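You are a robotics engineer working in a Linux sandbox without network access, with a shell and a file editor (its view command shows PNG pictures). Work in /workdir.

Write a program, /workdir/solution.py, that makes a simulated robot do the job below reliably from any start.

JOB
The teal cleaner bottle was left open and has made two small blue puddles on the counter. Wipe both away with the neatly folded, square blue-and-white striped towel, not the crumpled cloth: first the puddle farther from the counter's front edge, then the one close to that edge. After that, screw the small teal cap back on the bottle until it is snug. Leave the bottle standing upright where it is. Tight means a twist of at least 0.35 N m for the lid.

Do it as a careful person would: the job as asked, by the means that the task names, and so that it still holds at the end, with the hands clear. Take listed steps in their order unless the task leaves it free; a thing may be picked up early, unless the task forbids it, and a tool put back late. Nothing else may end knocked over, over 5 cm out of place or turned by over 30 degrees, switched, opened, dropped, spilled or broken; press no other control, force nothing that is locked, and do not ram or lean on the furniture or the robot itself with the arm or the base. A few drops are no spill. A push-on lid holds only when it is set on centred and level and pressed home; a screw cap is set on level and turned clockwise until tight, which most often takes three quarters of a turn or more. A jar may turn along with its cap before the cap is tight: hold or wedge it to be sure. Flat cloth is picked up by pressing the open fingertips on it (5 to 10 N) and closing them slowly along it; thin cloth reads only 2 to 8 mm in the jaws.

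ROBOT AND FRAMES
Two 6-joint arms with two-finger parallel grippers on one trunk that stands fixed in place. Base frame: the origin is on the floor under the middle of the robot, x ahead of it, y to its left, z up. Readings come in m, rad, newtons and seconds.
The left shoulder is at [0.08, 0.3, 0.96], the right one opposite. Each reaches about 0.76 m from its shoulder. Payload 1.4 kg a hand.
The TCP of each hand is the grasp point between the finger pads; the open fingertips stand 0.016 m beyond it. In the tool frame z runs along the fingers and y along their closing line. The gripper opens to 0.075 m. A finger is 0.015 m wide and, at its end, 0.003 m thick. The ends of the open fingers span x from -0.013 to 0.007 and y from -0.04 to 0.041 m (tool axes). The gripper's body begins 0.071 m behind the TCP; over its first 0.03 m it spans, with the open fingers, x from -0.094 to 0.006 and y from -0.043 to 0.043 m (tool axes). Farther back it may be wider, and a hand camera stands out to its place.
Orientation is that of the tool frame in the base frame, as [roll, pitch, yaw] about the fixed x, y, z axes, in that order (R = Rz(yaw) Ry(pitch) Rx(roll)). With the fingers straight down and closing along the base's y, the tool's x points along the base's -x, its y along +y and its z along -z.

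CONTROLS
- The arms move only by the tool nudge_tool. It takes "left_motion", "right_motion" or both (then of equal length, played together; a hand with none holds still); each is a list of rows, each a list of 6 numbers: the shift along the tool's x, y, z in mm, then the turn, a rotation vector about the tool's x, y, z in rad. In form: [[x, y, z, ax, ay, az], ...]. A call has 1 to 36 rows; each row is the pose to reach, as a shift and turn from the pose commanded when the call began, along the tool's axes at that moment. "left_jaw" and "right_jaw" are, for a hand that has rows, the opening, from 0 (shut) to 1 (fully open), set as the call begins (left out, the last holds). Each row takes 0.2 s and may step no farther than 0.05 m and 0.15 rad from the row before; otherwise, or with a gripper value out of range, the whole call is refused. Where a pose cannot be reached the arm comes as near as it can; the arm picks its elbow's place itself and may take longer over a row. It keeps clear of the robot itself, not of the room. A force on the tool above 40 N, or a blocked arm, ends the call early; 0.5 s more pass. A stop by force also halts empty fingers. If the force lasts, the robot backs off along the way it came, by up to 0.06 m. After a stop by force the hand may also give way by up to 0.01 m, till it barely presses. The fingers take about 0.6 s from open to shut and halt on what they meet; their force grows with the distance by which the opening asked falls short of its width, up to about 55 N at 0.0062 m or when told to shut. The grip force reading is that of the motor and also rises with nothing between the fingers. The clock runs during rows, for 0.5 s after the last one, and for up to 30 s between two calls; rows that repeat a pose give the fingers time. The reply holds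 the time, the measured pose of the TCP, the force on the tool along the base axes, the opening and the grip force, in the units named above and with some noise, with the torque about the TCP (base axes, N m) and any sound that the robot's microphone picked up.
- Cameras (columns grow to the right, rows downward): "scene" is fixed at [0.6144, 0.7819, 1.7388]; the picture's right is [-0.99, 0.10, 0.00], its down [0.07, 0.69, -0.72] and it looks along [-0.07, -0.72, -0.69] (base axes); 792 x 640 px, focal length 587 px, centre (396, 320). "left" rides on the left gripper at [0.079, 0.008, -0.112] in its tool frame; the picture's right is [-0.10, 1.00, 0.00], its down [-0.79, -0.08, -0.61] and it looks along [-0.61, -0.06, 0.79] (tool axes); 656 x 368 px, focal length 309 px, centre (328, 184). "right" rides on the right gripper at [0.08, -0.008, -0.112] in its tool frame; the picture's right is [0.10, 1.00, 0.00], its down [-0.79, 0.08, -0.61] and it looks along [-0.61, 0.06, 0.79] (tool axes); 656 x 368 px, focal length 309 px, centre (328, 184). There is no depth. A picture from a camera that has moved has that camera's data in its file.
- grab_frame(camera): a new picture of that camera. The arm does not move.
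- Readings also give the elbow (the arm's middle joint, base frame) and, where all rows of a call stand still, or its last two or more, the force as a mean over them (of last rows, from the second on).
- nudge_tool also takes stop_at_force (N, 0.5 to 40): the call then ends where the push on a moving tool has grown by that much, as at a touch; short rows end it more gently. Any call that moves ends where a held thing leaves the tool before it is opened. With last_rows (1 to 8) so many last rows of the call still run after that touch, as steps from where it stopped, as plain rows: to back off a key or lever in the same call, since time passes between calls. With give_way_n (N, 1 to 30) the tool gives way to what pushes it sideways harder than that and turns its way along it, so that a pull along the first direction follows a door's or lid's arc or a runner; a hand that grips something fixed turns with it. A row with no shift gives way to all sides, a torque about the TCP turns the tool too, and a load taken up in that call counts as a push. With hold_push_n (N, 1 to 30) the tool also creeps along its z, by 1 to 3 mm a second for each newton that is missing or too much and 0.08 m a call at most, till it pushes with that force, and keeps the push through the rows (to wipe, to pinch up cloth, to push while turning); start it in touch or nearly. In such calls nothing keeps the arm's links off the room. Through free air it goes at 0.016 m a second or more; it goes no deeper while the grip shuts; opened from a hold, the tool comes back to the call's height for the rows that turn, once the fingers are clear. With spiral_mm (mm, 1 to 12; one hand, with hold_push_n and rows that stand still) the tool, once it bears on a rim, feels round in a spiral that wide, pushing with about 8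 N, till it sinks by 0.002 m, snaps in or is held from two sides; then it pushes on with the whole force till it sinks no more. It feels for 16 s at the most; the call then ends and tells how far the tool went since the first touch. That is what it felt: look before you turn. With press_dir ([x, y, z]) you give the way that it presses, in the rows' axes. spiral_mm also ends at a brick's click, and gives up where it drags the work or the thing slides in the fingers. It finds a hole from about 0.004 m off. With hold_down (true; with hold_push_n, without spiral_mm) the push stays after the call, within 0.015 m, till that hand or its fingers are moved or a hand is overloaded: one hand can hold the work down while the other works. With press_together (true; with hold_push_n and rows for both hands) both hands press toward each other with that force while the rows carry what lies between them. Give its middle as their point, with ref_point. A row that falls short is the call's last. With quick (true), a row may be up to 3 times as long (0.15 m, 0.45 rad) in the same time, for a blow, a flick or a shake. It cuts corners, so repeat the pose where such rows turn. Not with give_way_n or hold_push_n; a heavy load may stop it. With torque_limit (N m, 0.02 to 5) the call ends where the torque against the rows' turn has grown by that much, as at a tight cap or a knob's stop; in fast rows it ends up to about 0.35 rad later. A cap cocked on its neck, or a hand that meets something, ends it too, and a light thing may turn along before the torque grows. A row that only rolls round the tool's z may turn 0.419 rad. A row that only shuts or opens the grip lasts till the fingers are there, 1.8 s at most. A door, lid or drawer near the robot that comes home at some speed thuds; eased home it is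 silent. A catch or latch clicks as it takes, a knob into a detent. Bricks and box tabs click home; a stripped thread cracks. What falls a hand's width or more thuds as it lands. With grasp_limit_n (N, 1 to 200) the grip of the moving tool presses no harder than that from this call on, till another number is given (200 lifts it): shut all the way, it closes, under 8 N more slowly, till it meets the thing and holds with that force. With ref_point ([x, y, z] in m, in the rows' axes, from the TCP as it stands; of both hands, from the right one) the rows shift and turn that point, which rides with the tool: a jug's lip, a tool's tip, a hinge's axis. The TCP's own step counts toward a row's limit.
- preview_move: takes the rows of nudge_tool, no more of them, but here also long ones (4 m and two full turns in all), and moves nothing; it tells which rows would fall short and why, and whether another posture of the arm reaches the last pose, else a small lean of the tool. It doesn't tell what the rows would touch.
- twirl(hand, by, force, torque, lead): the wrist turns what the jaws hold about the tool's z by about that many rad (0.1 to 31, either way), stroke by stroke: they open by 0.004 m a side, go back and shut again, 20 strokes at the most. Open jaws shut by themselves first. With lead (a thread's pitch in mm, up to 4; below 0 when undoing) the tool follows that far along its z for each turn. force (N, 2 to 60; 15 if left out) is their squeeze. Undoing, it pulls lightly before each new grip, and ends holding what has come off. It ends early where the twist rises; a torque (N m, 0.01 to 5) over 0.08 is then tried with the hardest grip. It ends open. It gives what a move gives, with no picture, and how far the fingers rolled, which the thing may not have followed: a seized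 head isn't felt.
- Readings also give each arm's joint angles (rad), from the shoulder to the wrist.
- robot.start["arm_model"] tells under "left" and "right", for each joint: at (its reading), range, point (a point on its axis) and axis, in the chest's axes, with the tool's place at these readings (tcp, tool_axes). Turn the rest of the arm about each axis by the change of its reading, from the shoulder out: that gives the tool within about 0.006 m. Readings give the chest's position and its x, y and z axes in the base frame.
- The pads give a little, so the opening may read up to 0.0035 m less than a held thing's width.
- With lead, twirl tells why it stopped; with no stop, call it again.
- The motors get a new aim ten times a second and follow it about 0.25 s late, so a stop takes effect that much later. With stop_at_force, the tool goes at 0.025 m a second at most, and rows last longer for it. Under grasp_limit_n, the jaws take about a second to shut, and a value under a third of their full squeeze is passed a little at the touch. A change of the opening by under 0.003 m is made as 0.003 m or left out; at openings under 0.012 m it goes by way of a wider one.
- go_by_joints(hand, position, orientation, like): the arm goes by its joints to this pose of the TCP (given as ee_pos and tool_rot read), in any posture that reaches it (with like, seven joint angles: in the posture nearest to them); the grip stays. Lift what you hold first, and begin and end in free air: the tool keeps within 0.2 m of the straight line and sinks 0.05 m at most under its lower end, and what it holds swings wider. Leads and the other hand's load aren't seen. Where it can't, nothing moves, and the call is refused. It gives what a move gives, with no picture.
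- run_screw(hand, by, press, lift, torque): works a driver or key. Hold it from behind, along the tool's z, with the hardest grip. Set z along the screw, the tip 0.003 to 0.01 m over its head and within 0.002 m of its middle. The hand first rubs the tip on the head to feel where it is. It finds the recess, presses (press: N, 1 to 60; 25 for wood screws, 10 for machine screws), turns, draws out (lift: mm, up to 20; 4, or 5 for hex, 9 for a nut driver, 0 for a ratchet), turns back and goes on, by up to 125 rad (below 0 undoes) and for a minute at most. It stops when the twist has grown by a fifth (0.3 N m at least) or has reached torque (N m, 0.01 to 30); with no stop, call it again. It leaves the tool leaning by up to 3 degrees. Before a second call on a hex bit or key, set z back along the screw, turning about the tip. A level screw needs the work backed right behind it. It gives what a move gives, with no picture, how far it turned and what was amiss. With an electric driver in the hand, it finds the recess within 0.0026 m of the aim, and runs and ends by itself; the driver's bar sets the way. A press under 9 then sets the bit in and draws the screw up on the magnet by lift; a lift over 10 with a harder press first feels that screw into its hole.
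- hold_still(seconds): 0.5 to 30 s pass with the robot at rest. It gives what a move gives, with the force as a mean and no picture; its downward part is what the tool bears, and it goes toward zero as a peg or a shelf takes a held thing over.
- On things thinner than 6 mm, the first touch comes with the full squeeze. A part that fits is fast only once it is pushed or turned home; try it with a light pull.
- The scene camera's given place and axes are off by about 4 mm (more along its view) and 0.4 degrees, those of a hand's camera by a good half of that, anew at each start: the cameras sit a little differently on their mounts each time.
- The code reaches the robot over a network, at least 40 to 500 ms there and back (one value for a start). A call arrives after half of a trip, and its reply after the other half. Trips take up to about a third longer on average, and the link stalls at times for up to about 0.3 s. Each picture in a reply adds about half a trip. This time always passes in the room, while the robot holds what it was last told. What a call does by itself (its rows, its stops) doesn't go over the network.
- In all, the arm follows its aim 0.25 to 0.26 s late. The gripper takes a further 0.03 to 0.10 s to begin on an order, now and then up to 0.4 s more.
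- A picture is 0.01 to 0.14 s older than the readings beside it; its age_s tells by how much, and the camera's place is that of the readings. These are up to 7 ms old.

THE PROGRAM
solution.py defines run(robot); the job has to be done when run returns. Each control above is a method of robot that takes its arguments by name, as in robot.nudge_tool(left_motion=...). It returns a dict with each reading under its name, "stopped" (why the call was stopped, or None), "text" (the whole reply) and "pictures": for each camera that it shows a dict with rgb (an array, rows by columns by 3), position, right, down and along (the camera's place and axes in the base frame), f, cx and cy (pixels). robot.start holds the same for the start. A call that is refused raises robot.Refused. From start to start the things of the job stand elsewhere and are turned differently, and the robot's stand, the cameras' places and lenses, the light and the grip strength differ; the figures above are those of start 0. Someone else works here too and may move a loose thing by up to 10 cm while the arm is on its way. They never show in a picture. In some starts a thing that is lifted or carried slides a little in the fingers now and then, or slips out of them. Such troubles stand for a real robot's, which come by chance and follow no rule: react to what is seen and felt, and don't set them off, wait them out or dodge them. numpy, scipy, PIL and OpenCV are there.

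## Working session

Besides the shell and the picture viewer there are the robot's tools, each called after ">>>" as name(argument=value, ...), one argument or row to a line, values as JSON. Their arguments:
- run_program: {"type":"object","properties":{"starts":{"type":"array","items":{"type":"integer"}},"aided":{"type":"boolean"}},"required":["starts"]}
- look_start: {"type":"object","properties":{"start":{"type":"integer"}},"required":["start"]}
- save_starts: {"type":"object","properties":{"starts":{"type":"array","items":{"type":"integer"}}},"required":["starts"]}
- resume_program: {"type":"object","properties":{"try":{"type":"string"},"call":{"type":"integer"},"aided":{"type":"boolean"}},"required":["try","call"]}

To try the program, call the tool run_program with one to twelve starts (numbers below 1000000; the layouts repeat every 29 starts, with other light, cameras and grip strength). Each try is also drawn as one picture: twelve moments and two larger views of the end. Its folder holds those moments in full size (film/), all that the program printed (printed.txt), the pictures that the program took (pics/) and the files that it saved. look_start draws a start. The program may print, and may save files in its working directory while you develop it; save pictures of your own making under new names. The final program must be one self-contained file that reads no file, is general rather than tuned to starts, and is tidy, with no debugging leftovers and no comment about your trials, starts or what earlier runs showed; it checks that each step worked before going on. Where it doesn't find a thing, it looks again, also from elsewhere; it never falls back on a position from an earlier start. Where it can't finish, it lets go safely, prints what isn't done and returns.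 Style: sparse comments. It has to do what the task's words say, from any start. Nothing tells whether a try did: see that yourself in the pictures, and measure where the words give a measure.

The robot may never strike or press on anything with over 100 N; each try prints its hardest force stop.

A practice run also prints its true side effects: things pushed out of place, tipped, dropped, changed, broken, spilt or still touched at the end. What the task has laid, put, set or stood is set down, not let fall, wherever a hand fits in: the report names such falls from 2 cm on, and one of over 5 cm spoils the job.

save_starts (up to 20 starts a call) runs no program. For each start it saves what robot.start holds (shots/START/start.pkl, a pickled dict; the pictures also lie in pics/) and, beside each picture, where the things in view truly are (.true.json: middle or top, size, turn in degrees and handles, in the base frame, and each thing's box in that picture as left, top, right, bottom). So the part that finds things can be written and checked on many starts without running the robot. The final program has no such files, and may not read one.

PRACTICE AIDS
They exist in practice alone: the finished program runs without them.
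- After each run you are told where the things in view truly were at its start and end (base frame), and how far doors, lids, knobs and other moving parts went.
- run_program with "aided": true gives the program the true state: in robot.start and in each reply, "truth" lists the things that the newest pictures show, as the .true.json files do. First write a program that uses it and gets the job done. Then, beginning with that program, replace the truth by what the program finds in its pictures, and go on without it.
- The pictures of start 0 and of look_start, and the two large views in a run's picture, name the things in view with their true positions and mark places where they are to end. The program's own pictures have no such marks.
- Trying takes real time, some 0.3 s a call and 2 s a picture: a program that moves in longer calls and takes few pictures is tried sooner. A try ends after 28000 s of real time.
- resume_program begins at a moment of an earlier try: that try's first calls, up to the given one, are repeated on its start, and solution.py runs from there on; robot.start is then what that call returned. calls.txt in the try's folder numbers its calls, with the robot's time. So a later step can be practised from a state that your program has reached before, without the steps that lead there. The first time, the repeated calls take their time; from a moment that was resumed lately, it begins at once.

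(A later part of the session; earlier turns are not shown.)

View /workdir/dev/m0.png

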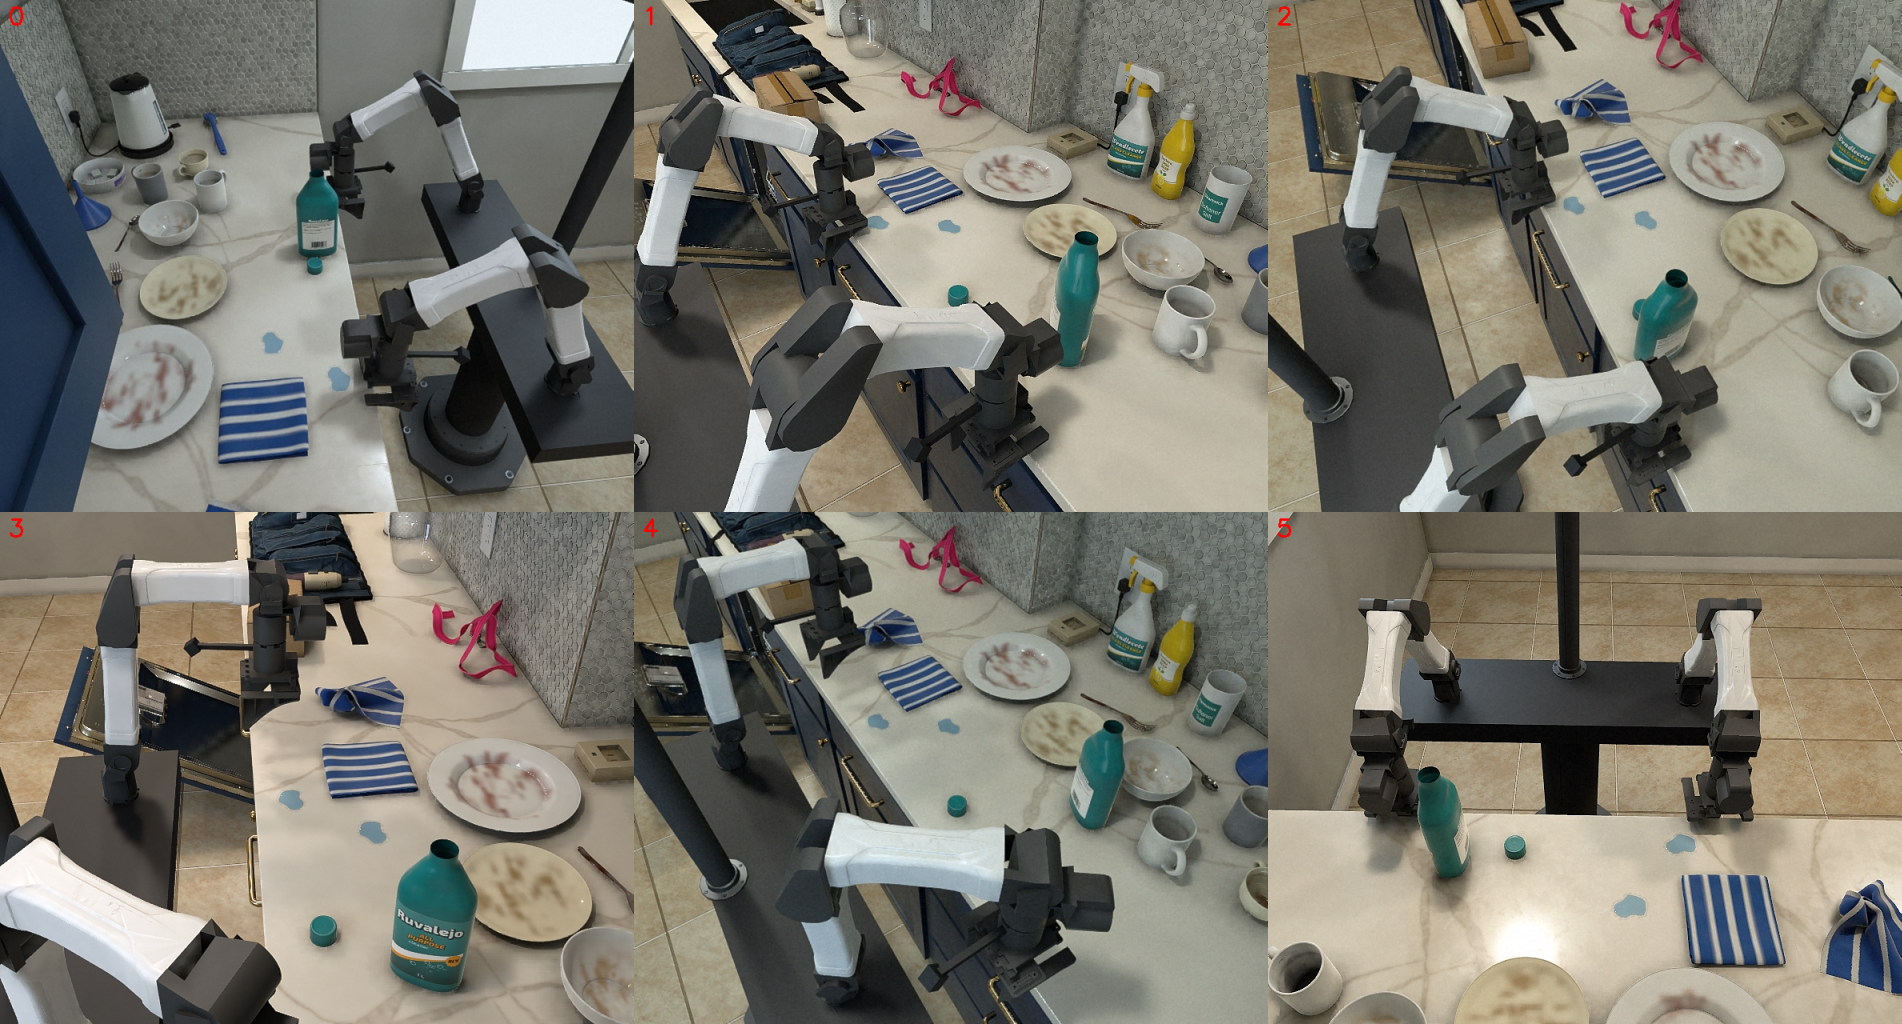

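View /workdir/dev/m6.png

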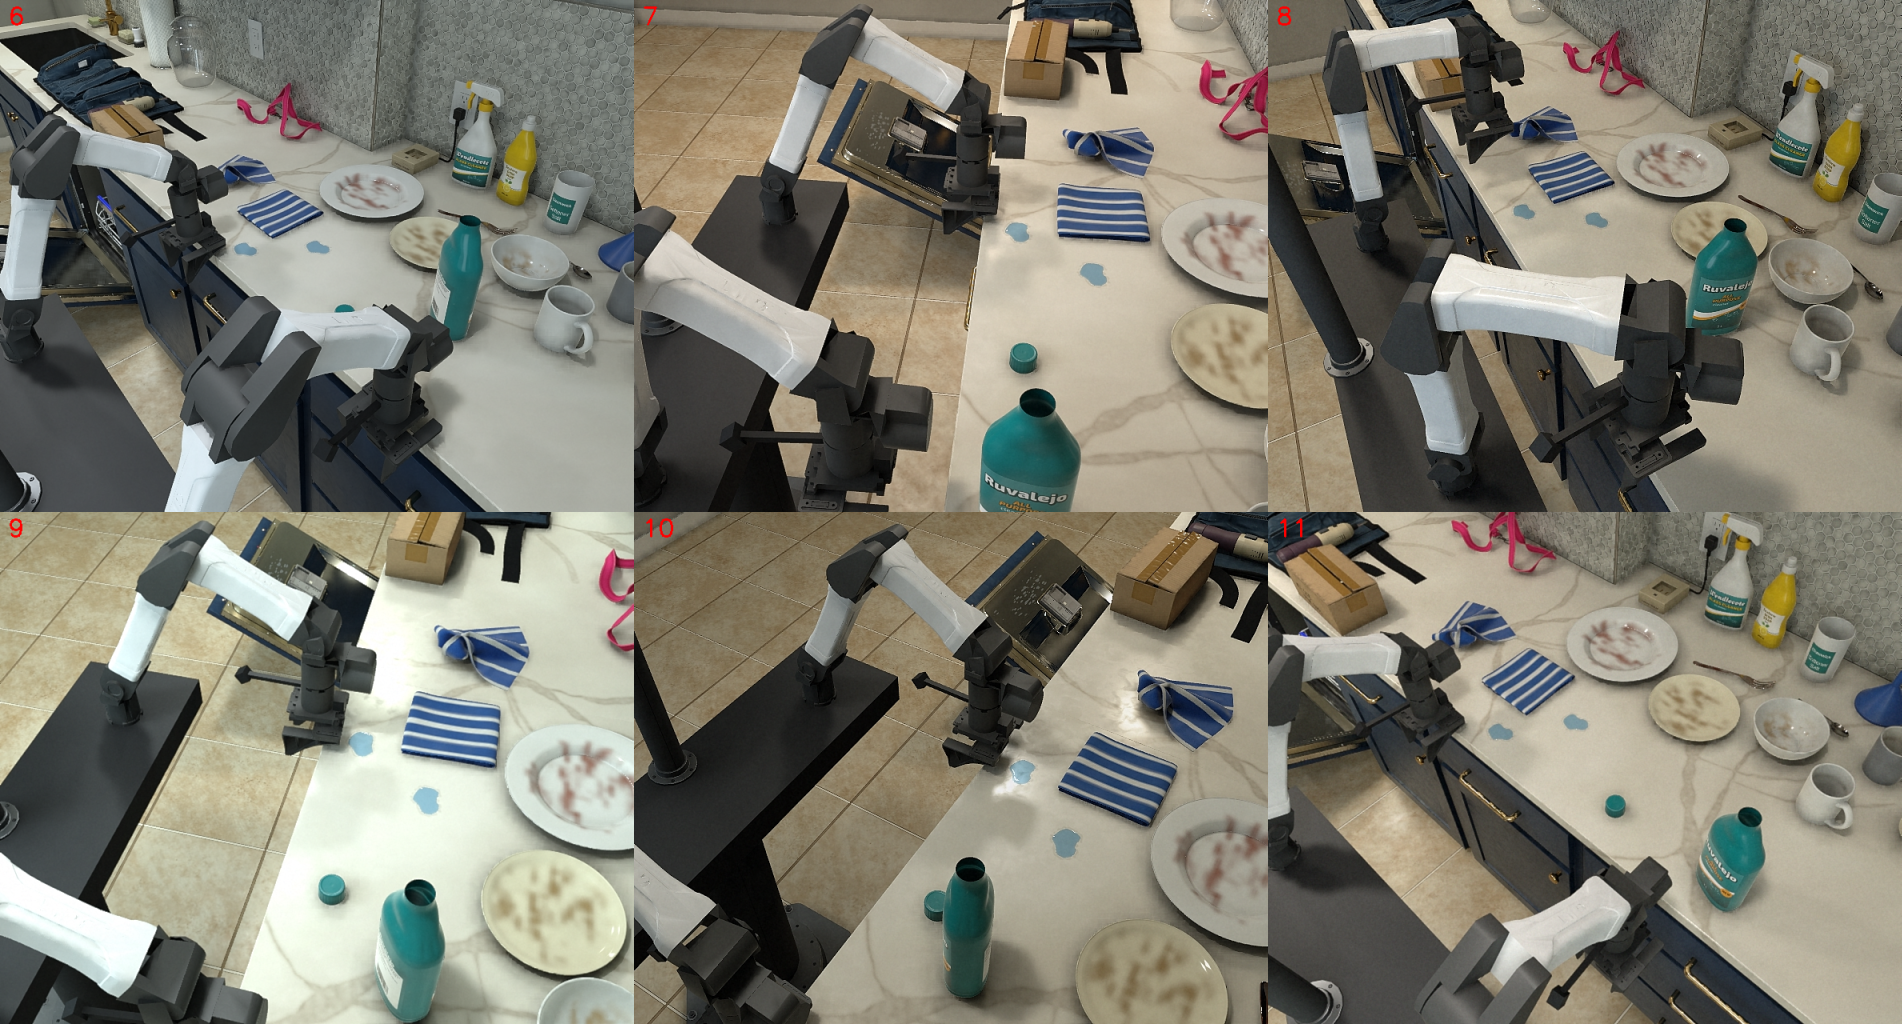

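View /workdir/dev/m12.png

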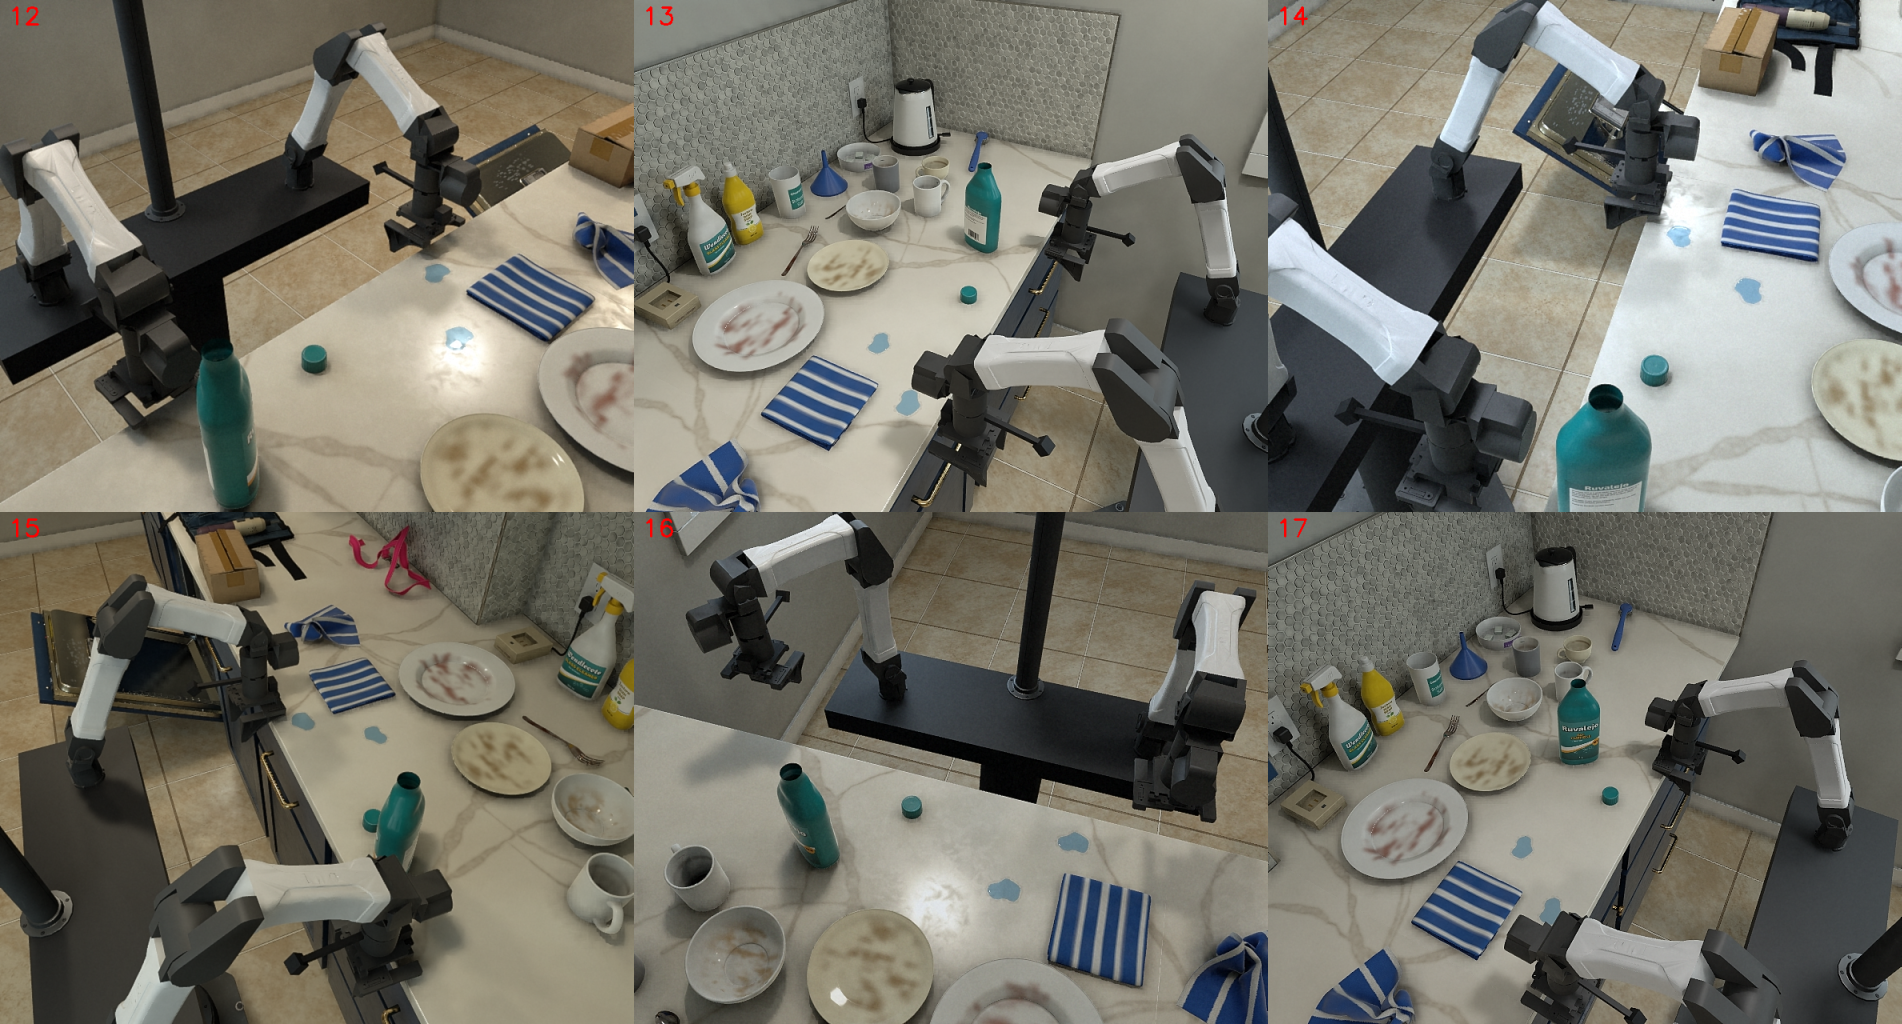

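View /workdir/dev/m18.png

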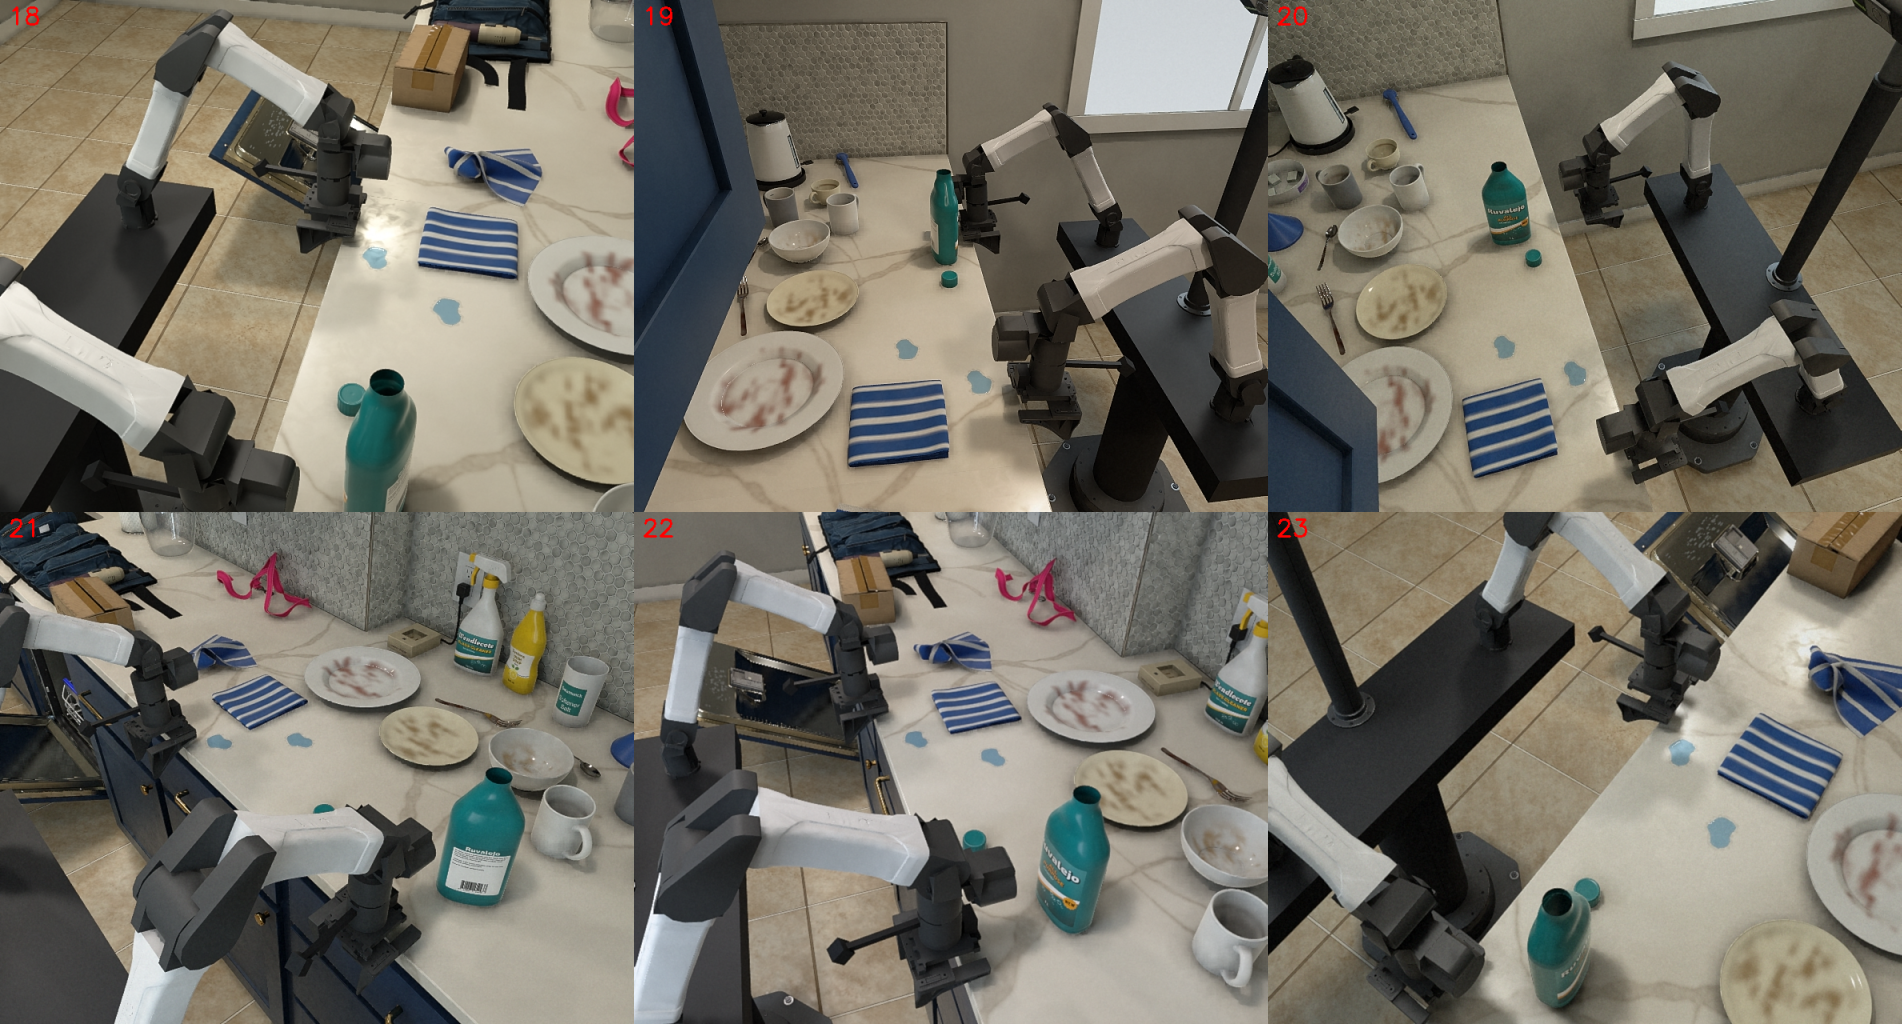

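View /workdir/dev/m24.png

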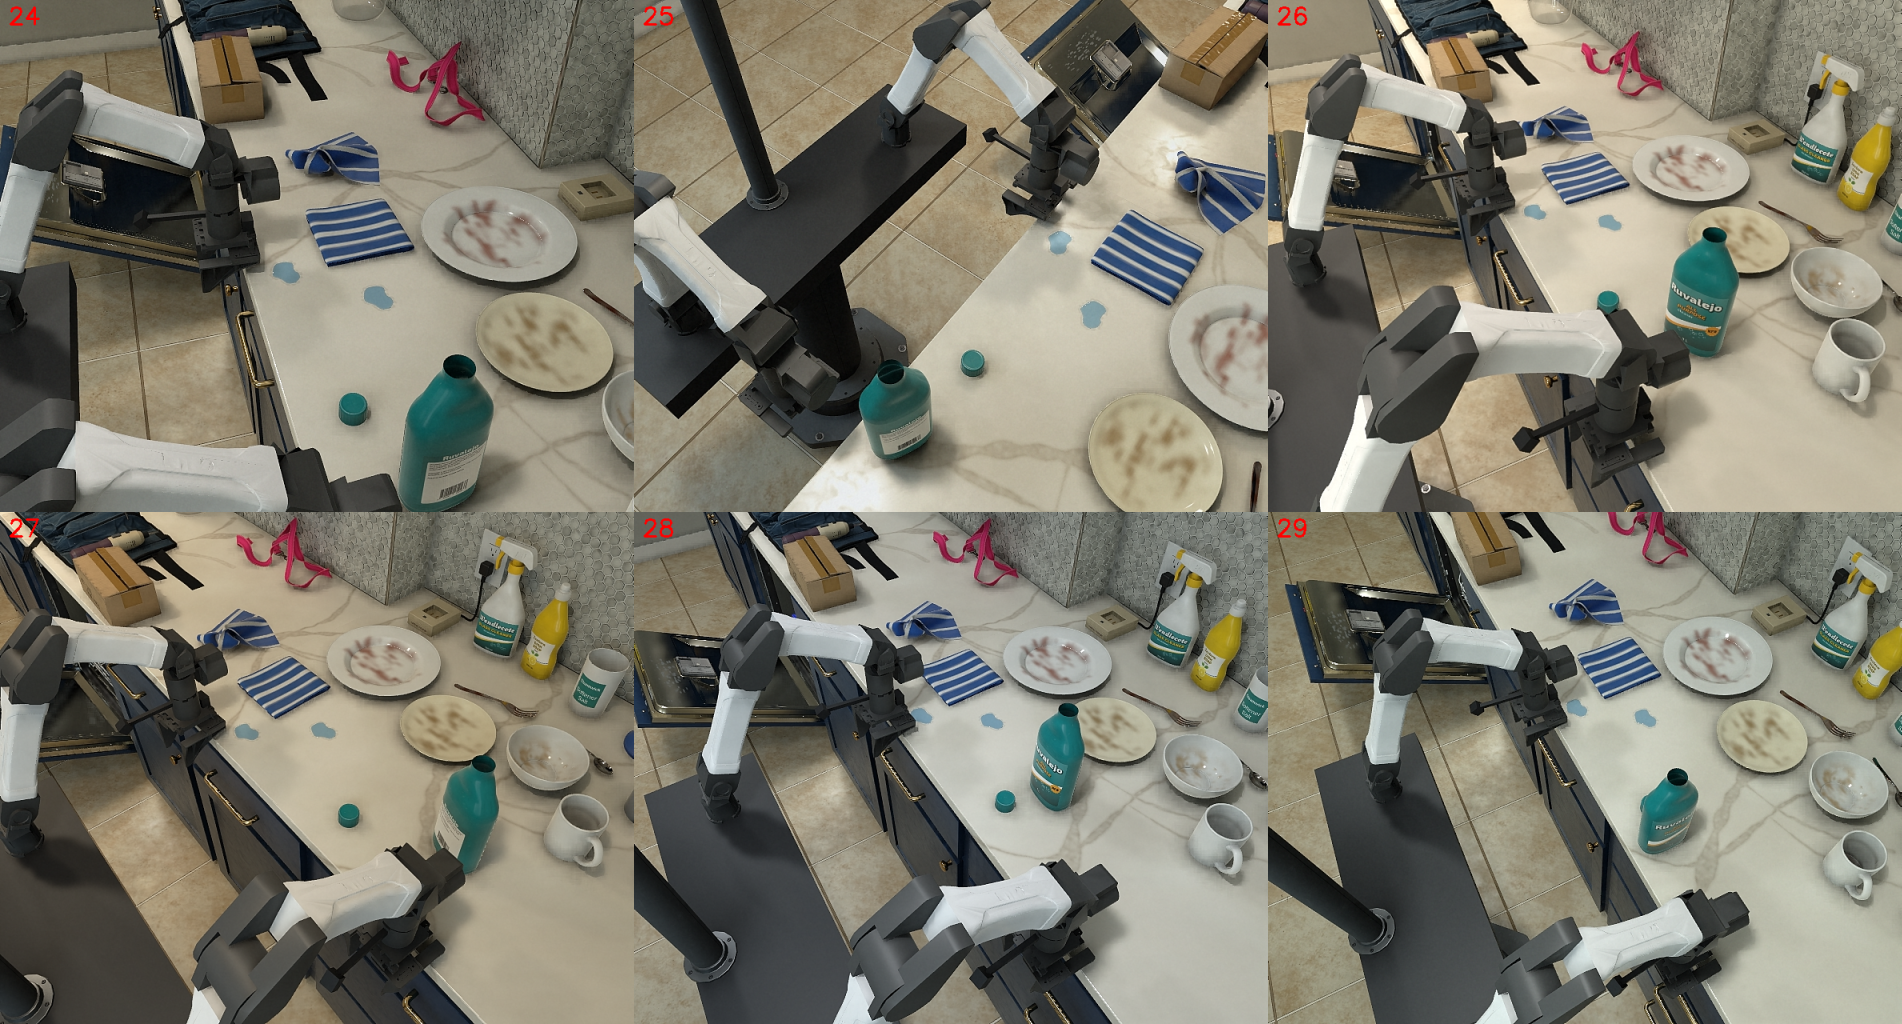

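```bash
cd /workdir; cat > dev/kin.py <<'E'
import numpy as np, pickle, json
from scipy.spatial.transform import Rotation as Rot
class Arm:
    def __init__(s,m,chest=np.array([0,0,0.96])):
        k=[0,1,3,4,5,6]
        s.at=np.array(m['at'])[k]; s.ax=np.array(m['axis'])[k]; s.ax/=np.linalg.norm(s.ax,axis=1)[:,None]
        s.pt=np.array(m['point'])[k]+chest; s.rng=np.array(m['range'])[k]
        s.p0=np.array(m['tcp'])+chest; s.R0=Rot.from_matrix(np.array(m['tool_axes']).T).as_matrix()
    def fk(s,q,full=False):
        R=np.eye(3);t=np.zeros(3);A=[];P=[]
        Rs=Rot.from_rotvec(s.ax*(q-s.at)[:,None]).as_matrix()
        for i in range(6):
            A.append(R@s.ax[i]);P.append(R@s.pt[i]+t)
            t=t+R@(s.pt[i]-Rs[i]@s.pt[i]);R=R@Rs[i]
        p=R@s.p0+t
        if full: return p,R@s.R0,np.array(A),np.array(P)
        return p,R@s.R0
    def ik(s,p,R,q0=None,it=60):
        q=s.at.copy() if q0 is None else q0.copy()
        for _ in range(it):
            pp,RR,A,P=s.fk(q,True)
            e=np.r_[p-pp,0.2*Rot.from_matrix(R@RR.T).as_rotvec()]
            if np.linalg.norm(e)<1e-4:break
            J=np.vstack([np.cross(A,pp-P).T,0.2*A.T])
            dq=np.linalg.solve(J.T@J+1e-4*np.eye(6),J.T@e)
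            dq*=min(1,0.4/np.abs(dq).max())
            q=np.clip(q+dq,s.rng[:,0],s.rng[:,1])
        return q,np.linalg.norm(e)
def tool(yaw,pitch,roll=0):
    z=np.array([np.cos(yaw)*np.cos(pitch),np.sin(yaw)*np.cos(pitch),-np.sin(pitch)])
    y=np.array([-np.sin(yaw),np.cos(yaw),0]);x=np.cross(y,z)
    return np.c_[x,y,z]@Rot.from_rotvec([0,0,roll]).as_matrix()
def truth(s):
    return {x['name']:x for x in json.load(open(f'/workdir/shots/{s}/pics/000_scene.true.json'))['things']}
def start(s): return pickle.load(open(f'/workdir/shots/{s}/start.pkl','rb'))
E
cat > dev/reach.py <<'E'
from kin import *
d=start(0);arms={h:Arm(d['arm_model'][h]) for h in('left','right')}
print(arms['left'].fk(arms['left'].at))
for s in range(29):
    b=np.array(truth(s)['cleaner bottle']['centre']);out=[]
    for h,z,pitches in(('right',1.165,(0,10,20,30)),('left',1.165,(0,)),('left',1.03,(0,))):
      for pitch in pitches:
        ok=[]
        for yaw in range(-120,121,10):
            q,e=arms[h].ik(np.r_[b[:2],z],tool(np.radians(yaw),np.radians(pitch)),np.array([0,0.5,1.6,-0.3,1.57,0]),40)
            if e<1e-3: ok.append(yaw)
        out.append(f'{h[0]}{pitch}:{(min(ok),max(ok)) if ok else None}')
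    print(s,b[:2],truth(s)['cleaner bottle']['yaw'],*out)
E
cd dev; time python3 reach.py
python3 - <<'E'
from kin import *
# counter edge and puddles in start 0, 5, 16
def hit(c,u,v,z):
    d=c['along']+c['right']*(u-c['cx'])/c['f']+c['down']*(v-c['cy'])/c['f']
    return c['position']+d*(z-c['position'][2])/d[2]
c=start(0)['pictures']['scene']
for uv in[(341,428),(423,473),(440,360),(487,590),(398,143)]: print(uv,hit(c,*uv,0.914))
E
```

```text
(array([0.3968, 0.3   , 0.8855]), array([[-9.99951698e-01,  9.80283840e-03, -7.11719690e-04],
       [ 9.79698861e-03,  9.99921558e-01,  7.80369578e-03],
       [ 7.88162229e-04,  7.79634613e-03, -9.99969297e-01]]))
0 [ 0.537 -0.099] 0.0 r0:(-40, 90) r10:(-40, 80) r20:(-30, 70) r30:(-10, 60) l0:(-90, 10) l0:(-110, 30)
1 [ 0.644 -0.222] 52.0 r0:(-60, 70) r10:(-40, 50) r20:(-20, 40) r30:None l0:None l0:None
2 [ 0.543 -0.16 ] -169.0 r0:(-50, 80) r10:(-40, 80) r20:(-40, 70) r30:(-20, 60) l0:(-80, -10) l0:(-100, 10)
3 [ 0.532 -0.206] -30.0 r0:(-50, 70) r10:(-50, 70) r20:(-40, 70) r30:(-30, 60) l0:(-70, -30) l0:(-90, 0)
4 [ 0.617 -0.27 ] 69.0 r0:(-60, 70) r10:(-50, 60) r20:(-40, 40) r30:(-10, 20) l0:None l0:None
5 [ 0.564 -0.193] 2.0 r0:(-50, 80) r10:(-50, 70) r20:(-40, 60) r30:(-20, 50) l0:(-60, -30) l0:(-80, 0)
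6 [ 0.694 -0.213] 54.0 r0:(-40, 50) r10:(-20, 40) r20:None r30:None l0:None l0:None
7 [ 0.557 -0.335] -9.0 r0:(-70, 60) r10:(-60, 60) r20:(-60, 50) r30:(-40, 40) l0:None l0:None
8 [ 0.558 -0.273] -18.0 r0:(-60, 70) r10:(-60, 60) r20:(-50, 60) r30:(-40, 40) l0:None l0:(-60, -40)
9 [ 0.673 -0.148] 121.0 r0:(-30, 60) r10:(-20, 50) r20:None r30:None l0:None l0:(-40, -30)
10 [ 0.631 -0.084] -66.0 r0:(-30, 80) r10:(-20, 60) r20:(0, 40) r30:None l0:(-60, -10) l0:(-80, 10)
11 [ 0.551 -0.368] -114.0 r0:(-70, 60) r10:(-70, 50) r20:(-60, 40) r30:(-50, 30) l0:None l0:None
12 [ 0.627 -0.282] 148.0 r0:(-60, 70) r10:(-50, 50) r20:(-40, 40) r30:(-10, 10) l0:None l0:None
13 [ 0.66  -0.236] -20.0 r0:(-50, 60) r10:(-40, 50) r20:(-20, 30) r30:None l0:None l0:None
14 [ 0.533 -0.304] -158.0 r0:(-60, 60) r10:(-60, 60) r20:(-60, 50) r30:(-50, 50) l0:None l0:None
15 [ 0.541 -0.172] -138.0 r0:(-50, 80) r10:(-50, 70) r20:(-40, 70) r30:(-30, 60) l0:(-80, -10) l0:(-100, 10)
16 [ 0.527 -0.268] 54.0 r0:(-60, 70) r10:(-60, 70) r20:(-50, 60) r30:(-40, 50) l0:None l0:(-80, -20)
17 [ 0.679 -0.218] -143.0 r0:(-40, 60) r10:(-30, 40) r20:(0, 20) r30:None l0:None l0:None
18 [ 0.606 -0.223] -103.0 r0:(-60, 70) r10:(-50, 60) r20:(-30, 50) r30:(-10, 30) l0:None l0:(-60, -30)
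19 [ 0.55  -0.199] -82.0 r0:(-50, 80) r10:(-50, 70) r20:(-40, 60) r30:(-30, 50) l0:(-60, -30) l0:(-90, 0)
20 [ 0.587 -0.272] 175.0 r0:(-60, 70) r10:(-50, 60) r20:(-40, 50) r30:(-30, 30) l0:None l0:None
21 [ 0.624 -0.337] 128.0 r0:(-70, 60) r10:(-60, 50) r20:(-40, 30) r30:(-20, 10) l0:None l0:None
22 [ 0.638 -0.28 ] -82.0 r0:(-60, 70) r10:(-50, 50) r20:(-30, 40) r30:None l0:None l0:None
23 [ 0.588 -0.193] 100.0 r0:(-50, 80) r10:(-40, 70) r20:(-30, 60) r30:(-20, 40) l0:None l0:(-80, -10)
24 [ 0.615 -0.218] -173.0 r0:(-60, 70) r10:(-40, 60) r20:(-30, 50) r30:(-10, 20) l0:None l0:(-50, -30)
25 [ 0.532 -0.243] -114.0 r0:(-60, 70) r10:(-50, 70) r20:(-50, 60) r30:(-40, 50) l0:None l0:(-80, -20)
26 [ 0.646 -0.204] -61.0 r0:(-50, 70) r10:(-40, 50) r20:(-20, 40) r30:None l0:None l0:None
27 [ 0.648 -0.251] 69.0 r0:(-60, 70) r10:(-40, 50) r20:(-20, 30) r30:None l0:None l0:None
28 [ 0.644 -0.054] -94.0 r0:(-20, 70) r10:(-10, 50) r20:None r30:None l0:(-60, 0) l0:(-80, 20)
(341, 428) [0.64638658 0.18152199 0.914     ]
(423, 473) [0.51932115 0.28216288 0.914     ]
(440, 360) [0.45422787 0.04442047 0.914     ]
(487, 590) [0.45676685 0.47189958 0.914     ]
(398, 143) [ 0.44216286 -0.82484452  0.914     ]
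real	0m20.744s
user	0m20.590s
sys	0m0.083s
```

```bash
cd /workdir/dev; python3 - <<'E'
from kin import *
for s in range(29):
    d=start(s);print(s,d['right_ee_pos'],np.round(d['right_tool_rot'],2),truth(s)['cleaner bottle']['centre'][:2],d['left_ee_pos'],d['pictures']['right']['f'],d['pictures']['right']['rgb'].shape,d['pictures']['scene']['rgb'].shape)
E
cat > lib0.py <<'E'
import numpy as np, pickle, time
from scipy.spatial.transform import Rotation as Rot, Slerp
np.set_printoptions(precision=4,suppress=True,linewidth=200)
D=np.radians
def tool(yaw,pitch,roll=0):
    z=np.array([np.cos(yaw)*np.cos(pitch),np.sin(yaw)*np.cos(pitch),-np.sin(pitch)])
    y=np.array([-np.sin(yaw),np.cos(yaw),0]);x=np.cross(y,z)
    return np.c_[x,y,z]@Rot.from_rotvec([0,0,roll]).as_matrix()
def rv(R): return Rot.from_matrix(R).as_rotvec()
def rm(v): return Rot.from_rotvec(v).as_matrix()
class Bot:
    def __init__(s,robot):
        s.r=robot;s.last=robot.start;s.log=[robot.start]
        s.cmd={h:s.pose(h) for h in('left','right')}
    def pose(s,h):
        return np.array(s.last[h+'_ee_pos']),Rot.from_euler('xyz',s.last[h+'_tool_rot']).as_matrix()
    def call(s,name,**k):
        o=getattr(s.r,name)(**k)
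        o2=dict(o);o2['call']=(name,k);o2['cmd']={h:s.cmd[h] for h in s.cmd}
        s.log.append(o2)
        if 'left_ee_pos' in o: s.last=o
        return o
    def show(s,h,tag=''):
        p,R=s.pose(h);c,C=s.cmd[h];o=s.last
        print(f"[{len(s.log)-1}] {tag} t={o['time']:.1f} p={p} dp={np.round((p-c)*1e3,1)} dR={np.round(np.degrees(rv(R@C.T)),1)} F={o[h+'_ft_force']} T={o[h+'_ft_torque']} w={o[h+'_grip_width']} g={o[h+'_gripper_force']} stop={o['stopped']}")
    def path(s,h,poses,jaw=None,tag='',**k):
        for i in range(0,len(poses),36):
            c,C=s.cmd[h];part=poses[i:i+36]
            rows=[list(map(float,np.r_[C.T@(p-c)*1e3,rv(C.T@R)])) for p,R in part]
            a={h+'_motion':rows}
            if jaw is not None:a[h+'_jaw']=float(jaw)
            s.cmd[h]=part[-1]
            o=s.call('nudge_tool',**a,**k)
            s.show(h,tag)
            if o['stopped']:
                s.cmd[h]=s.pose(h);break
        return o
    def line(s,a,b,step=0.03,turn=0.12):
        (c,C),(p,R)=a,b
        w=rv(R@C.T);n=int(max(1,np.ceil(np.linalg.norm(p-c)/step),np.ceil(np.linalg.norm(w)/turn)))
        return [(c+(p-c)*i/n,rm(w*i/n)@C) for i in range(1,n+1)]
    def move(s,h,p=None,R=None,step=0.03,turn=0.12,hold=0,**k):
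        c,C=s.cmd[h];p=c if p is None else np.array(p,float);R=C if R is None else R
        return s.path(h,s.line((c,C),(p,R),step,turn)+[(p,R)]*hold,**k)
    def joints(s,h,p,R,**k):
        s.cmd[h]=(np.array(p,float),R)
        o=s.call('go_by_joints',hand=h,position=list(map(float,p)),orientation=list(map(float,Rot.from_matrix(R).as_euler('xyz'))),**k);s.show(h,'joints');return o
    def pic(s,c): return s.call('grab_frame',camera=c)
    def save(s): pickle.dump(s.log,open('log.pkl','wb'))
def T(robot,name):
    t=robot.start['truth']
    t=t['things'] if isinstance(t,dict) and 'things' in t else t
    return [x for x in t if x['name']==name][0]
E
cat > e1.py <<'E'
def run(robot):
    b=Bot(robot)
    try:
        print(robot.start['truth'])
        h='right'
        o=b.move(h,b.cmd[h][0]+[-0.08,0,0.0]);print(o['text']);print(o.keys(),o['pictures'].keys())
        o=b.move(h,[0.30,-0.3,1.10]);
        o=b.call('preview_move',right_motion=[[0,0,0,0,0,0],[-900,0,0,0,0,0]]);print(o['text'])
        o=b.joints(h,[0.38,-0.25,1.10],tool(0,D(90)));print(o['text'])
        o=b.pic('right');print(o['text']);print(o.get('truth'))
        b.move(h,[0.42,-0.2,1.10],tool(0.3,D(60)));b.pic('right')
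        b.move(h,[0.45,-0.25,1.165],tool(0.1,D(10)));b.pic('right')
        o=b.call('hold_still',seconds=1);print(o['text']);b.show(h)
        b.move(h,[0.45,-0.25,1.165],tool(-0.6,D(10)));b.pic('right')
        b.move(h,[0.45,-0.25,1.165],tool(0.6,D(10)));b.pic('right');b.pic('scene')
        h='left'
        b.move(h,b.cmd[h][0]+[-0.05,0,0.0])
        b.move(h,[0.35,0.3,1.08]);b.pic('left')
        b.move(h,[0.5,0.3,1.05],tool(0,D(85)));b.pic('left')
        b.move(h,[0.64,0.35,1.0],tool(0.08,D(45)));b.pic('left');b.pic('scene')
        o=b.move(h,[0.64,0.35,0.90],stop_at_force=6,step=0.004);print(o['text'])
        o=b.move(h,hold=3,hold_push_n=8);print(o['text']);b.pic('left');b.pic('scene')
        o=b.move(h,hold=8,hold_push_n=8,jaw=0);print(o['text']);b.pic('left');b.pic('scene')
        b.cmd[h]=b.pose(h)
        o=b.move(h,b.cmd[h][0]+[0,0,0.08],step=0.01);print(o['text']);b.pic('left');b.pic('scene')
    finally: b.save()
E
cat lib0.py e1.py > ../solution.py
```

```text
0 [0.3984, -0.303, 0.8847] [-3.14  0.    3.14] [0.537, -0.099] [0.3968, 0.3002, 0.8853] 309.3 (368, 656, 3) (640, 792, 3)
1 [0.3973, -0.3, 0.8849] [-3.14  0.   -3.13] [0.644, -0.222] [0.3996, 0.3013, 0.8861] 309.3 (368, 656, 3) (640, 792, 3)
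2 [0.3979, -0.3028, 0.8849] [-3.14  0.    3.14] [0.543, -0.16] [0.398, 0.3017, 0.8863] 309.3 (368, 656, 3) (640, 792, 3)
3 [0.2367, -0.463, 1.0346] [-3.13  0.    3.14] [0.532, -0.206] [0.3085, 0.3008, 1.0331] 309.3 (368, 656, 3) (640, 792, 3)
4 [0.2366, -0.463, 1.0344] [-3.13 -0.    3.14] [0.617, -0.27] [0.3068, 0.2987, 1.0328] 309.3 (368, 656, 3) (640, 792, 3)
5 [0.3997, -0.3031, 0.8862] [-3.14  0.01  3.14] [0.564, -0.193] [0.3977, 0.3007, 0.8852] 309.3 (368, 656, 3) (640, 792, 3)
6 [0.3965, -0.2998, 0.8847] [-3.14 -0.   -3.13] [0.694, -0.213] [0.3968, 0.2978, 0.8852] 309.3 (368, 656, 3) (640, 792, 3)
7 [0.3067, -0.2998, 0.8846] [ 3.14  0.01 -3.14] [0.557, -0.335] [0.3969, 0.3029, 0.8857] 309.3 (368, 656, 3) (640, 792, 3)
8 [0.238, -0.4617, 1.0342] [-3.14  0.    3.14] [0.558, -0.273] [0.3058, 0.3003, 1.0334] 309.3 (368, 656, 3) (640, 792, 3)
9 [0.3975, -0.3026, 0.8848] [-3.14  0.   -3.14] [0.673, -0.148] [0.3986, 0.301, 0.8862] 309.3 (368, 656, 3) (640, 792, 3)
10 [0.398, -0.3027, 0.8843] [-3.14  0.   -3.14] [0.631, -0.084] [0.3971, 0.301, 0.8854] 309.3 (368, 656, 3) (640, 792, 3)
11 [0.3053, -0.3021, 0.8841] [-3.14  0.    3.14] [0.551, -0.368] [0.3972, 0.3007, 0.8845] 309.3 (368, 656, 3) (640, 792, 3)
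12 [0.3978, -0.2997, 0.8847] [-3.14  0.   -3.13] [0.627, -0.282] [0.3968, 0.2991, 0.8857] 309.3 (368, 656, 3) (640, 792, 3)
13 [0.3954, -0.2998, 0.8842] [-3.14 -0.   -3.13] [0.66, -0.236] [0.3985, 0.3003, 0.8849] 309.3 (368, 656, 3) (640, 792, 3)
14 [0.3071, -0.3006, 0.8848] [3.14 0.01 3.14] [0.533, -0.304] [0.3967, 0.303, 0.8853] 309.3 (368, 656, 3) (640, 792, 3)
15 [0.3973, -0.2998, 0.8847] [-3.14  0.   -3.13] [0.541, -0.172] [0.3988, 0.2991, 0.8856] 309.3 (368, 656, 3) (640, 792, 3)
16 [0.2378, -0.4614, 1.0346] [3.14 0.01 3.14] [0.527, -0.268] [0.3053, 0.3029, 1.0331] 309.3 (368, 656, 3) (640, 792, 3)
17 [0.3981, -0.3028, 0.8845] [-3.14  0.   -3.14] [0.679, -0.218] [0.3939, 0.2982, 0.892] 309.3 (368, 656, 3) (640, 792, 3)
18 [0.3968, -0.3026, 0.8845] [-3.14  0.    3.14] [0.606, -0.223] [0.397, 0.3, 0.8855] 309.3 (368, 656, 3) (640, 792, 3)
19 [0.3982, -0.2981, 0.8862] [ 3.13  0.01 -3.13] [0.55, -0.199] [0.3935, 0.2999, 0.8902] 309.3 (368, 656, 3) (640, 792, 3)
20 [0.3069, -0.3, 0.8847] [3.14 0.01 3.14] [0.587, -0.272] [0.3969, 0.3017, 0.8855] 309.3 (368, 656, 3) (640, 792, 3)
21 [0.3972, -0.2978, 0.8841] [ 3.14  0.   -3.13] [0.624, -0.337] [0.3973, 0.2994, 0.8852] 309.3 (368, 656, 3) (640, 792, 3)
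22 [0.398, -0.3025, 0.8845] [-3.14  0.   -3.14] [0.638, -0.28] [0.3962, 0.3016, 0.885] 309.3 (368, 656, 3) (640, 792, 3)
23 [0.397, -0.2977, 0.8845] [ 3.14  0.   -3.13] [0.588, -0.193] [0.3961, 0.3027, 0.8873] 309.3 (368, 656, 3) (640, 792, 3)
24 [0.3958, -0.3025, 0.8858] [-3.14 -0.01 -3.14] [0.615, -0.218] [0.3975, 0.3015, 0.8878] 309.3 (368, 656, 3) (640, 792, 3)
25 [0.3068, -0.2985, 0.8846] [ 3.14  0.01 -3.14] [0.532, -0.243] [0.3971, 0.2994, 0.8855] 309.3 (368, 656, 3) (640, 792, 3)
26 [0.3982, -0.3029, 0.8848] [-3.14  0.   -3.14] [0.646, -0.204] [0.3979, 0.3015, 0.8857] 309.3 (368, 656, 3) (640, 792, 3)
27 [0.3979, -0.3027, 0.8845] [-3.13  0.    3.14] [0.648, -0.251] [0.3976, 0.3009, 0.8862] 309.3 (368, 656, 3) (640, 792, 3)
28 [0.3961, -0.3, 0.8846] [-3.14 -0.   -3.13] [0.644, -0.054] [0.399, 0.2975, 0.8854] 309.3 (368, 656, 3) (640, 792, 3)
```

>>> run_program(
  starts=[1],
  aided=true,
)

```text
start 1: the program crashed; ended at 3 s after 4 calls; force stops 0; side effects: folded tea towel was laid on the spill, not wiped over it; picture: runs/003_start1/film.png
truly, at the start (base frame, m): folded tea towel middle [0.68, 0.35, 0.922], turned -90.0 degrees; cleaner bottle middle [0.644, -0.222, 1.038], turned 52.0 degrees; lid middle [0.55, -0.03, 0.926], turned -90.0 degrees; utensil drawer middle [0.688, 0.278, 0.727], slid to 0.0 (shut 0.0, open 0.42); towel drawer middle [0.687, -0.39, 0.725], slid to 0.0 (shut 0.0, open 0.42); dish cloth middle [0.702, 0.582, 0.927], its own corners [[0.622, 0.619, 0.915], [0.635, 0.56, 0.916], [0.769, 0.48, 0.915], [0.778, 0.689, 0.915]], 53% lying open; mug middle [0.805, -0.33, 0.961], turned -120.0 degrees
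truly, at the end (base frame, m): folded tea towel middle [0.68, 0.35, 0.922], turned -90.0 degrees; cleaner bottle middle [0.644, -0.222, 1.038], turned 52.0 degrees; utensil drawer middle [0.688, 0.278, 0.727], slid to 0.0 (shut 0.0, open 0.42); lid middle [0.55, -0.03, 0.926], turned -90.0 degrees; dish cloth middle [0.702, 0.582, 0.927], its own corners [[0.622, 0.619, 0.915], [0.635, 0.56, 0.916], [0.769, 0.48, 0.915], [0.778, 0.689, 0.915]], 53% lying open
truly, parts that move: utensil drawer slides from 0 (shut) to 420 (open) mm: 0 at the start, 0 to 0 on the way, 0 at the end; towel drawer slides from 0 (shut) to 420 (open) mm: 0 at the start, 0 to 0 on the way, 0 at the end
[ 0.4  0.  -0.2] dR=[-0.   0.4  0.1] F=[4.4, 0.0, 0.3] T=[0.02, 0.08, 0.03] w=0.075 g=0.0 stop=None
time: 1.2
left_ee_pos: [0.3997, 0.3015, 0.8861]
left_tool_rot: [-3.133, 0.012, -3.141]
left_ft_force: [0.6, -0.7, 0.8]
left_ft_torque: [-0.01, 0.01, 0.03]
left_grip_width: 0.075
left_gripper_force: 0.1
left_joint angles: [-0.007, 0.464, 0.0, 1.623, 1.04, 1.562, -0.007]
left_elbow: [0.198, 0.301, 1.1961]
right_ee_pos: [0.3177, -0.3, 0.8847]
right_tool_rot: [-3.135, -0.005, -3.133]
right_ft_force: [4.4, 0.0, 0.3]
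right_ft_torque: [0.02, 0.08, 0.03]
right_grip_width: 0.075
right_gripper_force: 0.0
right_joint angles: [0.005, 0.187, 0.0, 2.007, 0.951, 1.578, -0.003]
right_elbow: [0.129, -0.2999, 1.2189]
right joints allow a turn about the tool's z of: [2.094, -2.094]
chest position: [-0.0, 0.0, 0.9597]
chest axes: [[1.0, 0.0, 0.0], [0.0, 1.0, 0.0], [0.0, 0.0, 1.0]]
dict_keys(['stopped', 'text', 'time', 'left_ee_pos', 'left_tool_rot', 'left_ft_force', 'left_ft_torque', 'left_grip_width', 'left_gripper_force', 'left_joint angles', 'left_elbow', 'right_ee_pos', 'right_tool_rot', 'right_ft_force', 'right_ft_torque', 'right_grip_width', 'right_gripper_force', 'right_joint angles', 'right_elbow', "right joints allow a turn about the tool's z of", 'chest position', 'chest axes', 'truth', 'pictures']) dict_keys([])
[2]  t=3.1 p=[ 0.3046 -0.3004  1.0314] dp=[  4.6  -0.4 -68.6] dR=[-0.   0.6 -0.1] F=[-2.6, 0.6, -3.6] T=[0.01, -0.04, 0.0] w=0.075 g=0.1 stop=None
right hand would fall short: row 2 (row 2: joint 4 at its end (1 is at the shoulder); short by 0.88 m and 0.0 rad; no clear posture reaches the last pose from here)
Traceback (most recent call last):
  File "solution.py", line 62, in run
    o=b.joints(h,[0.38,-0.25,1.10],tool(0,D(90)));print(o['text'])
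  File "solution.py", line 47, in joints
    o=s.call('go_by_joints',hand=h,position=list(map(float,p)),orientation=list(map(float,Rot.from_matrix(R).as_euler('xyz'))),**k);s.show(h,'joints');return o
  File "solution.py", line 18, in call
    o=getattr(s.r,name)(**k)
Refused: it found no way there; nothing moved
```

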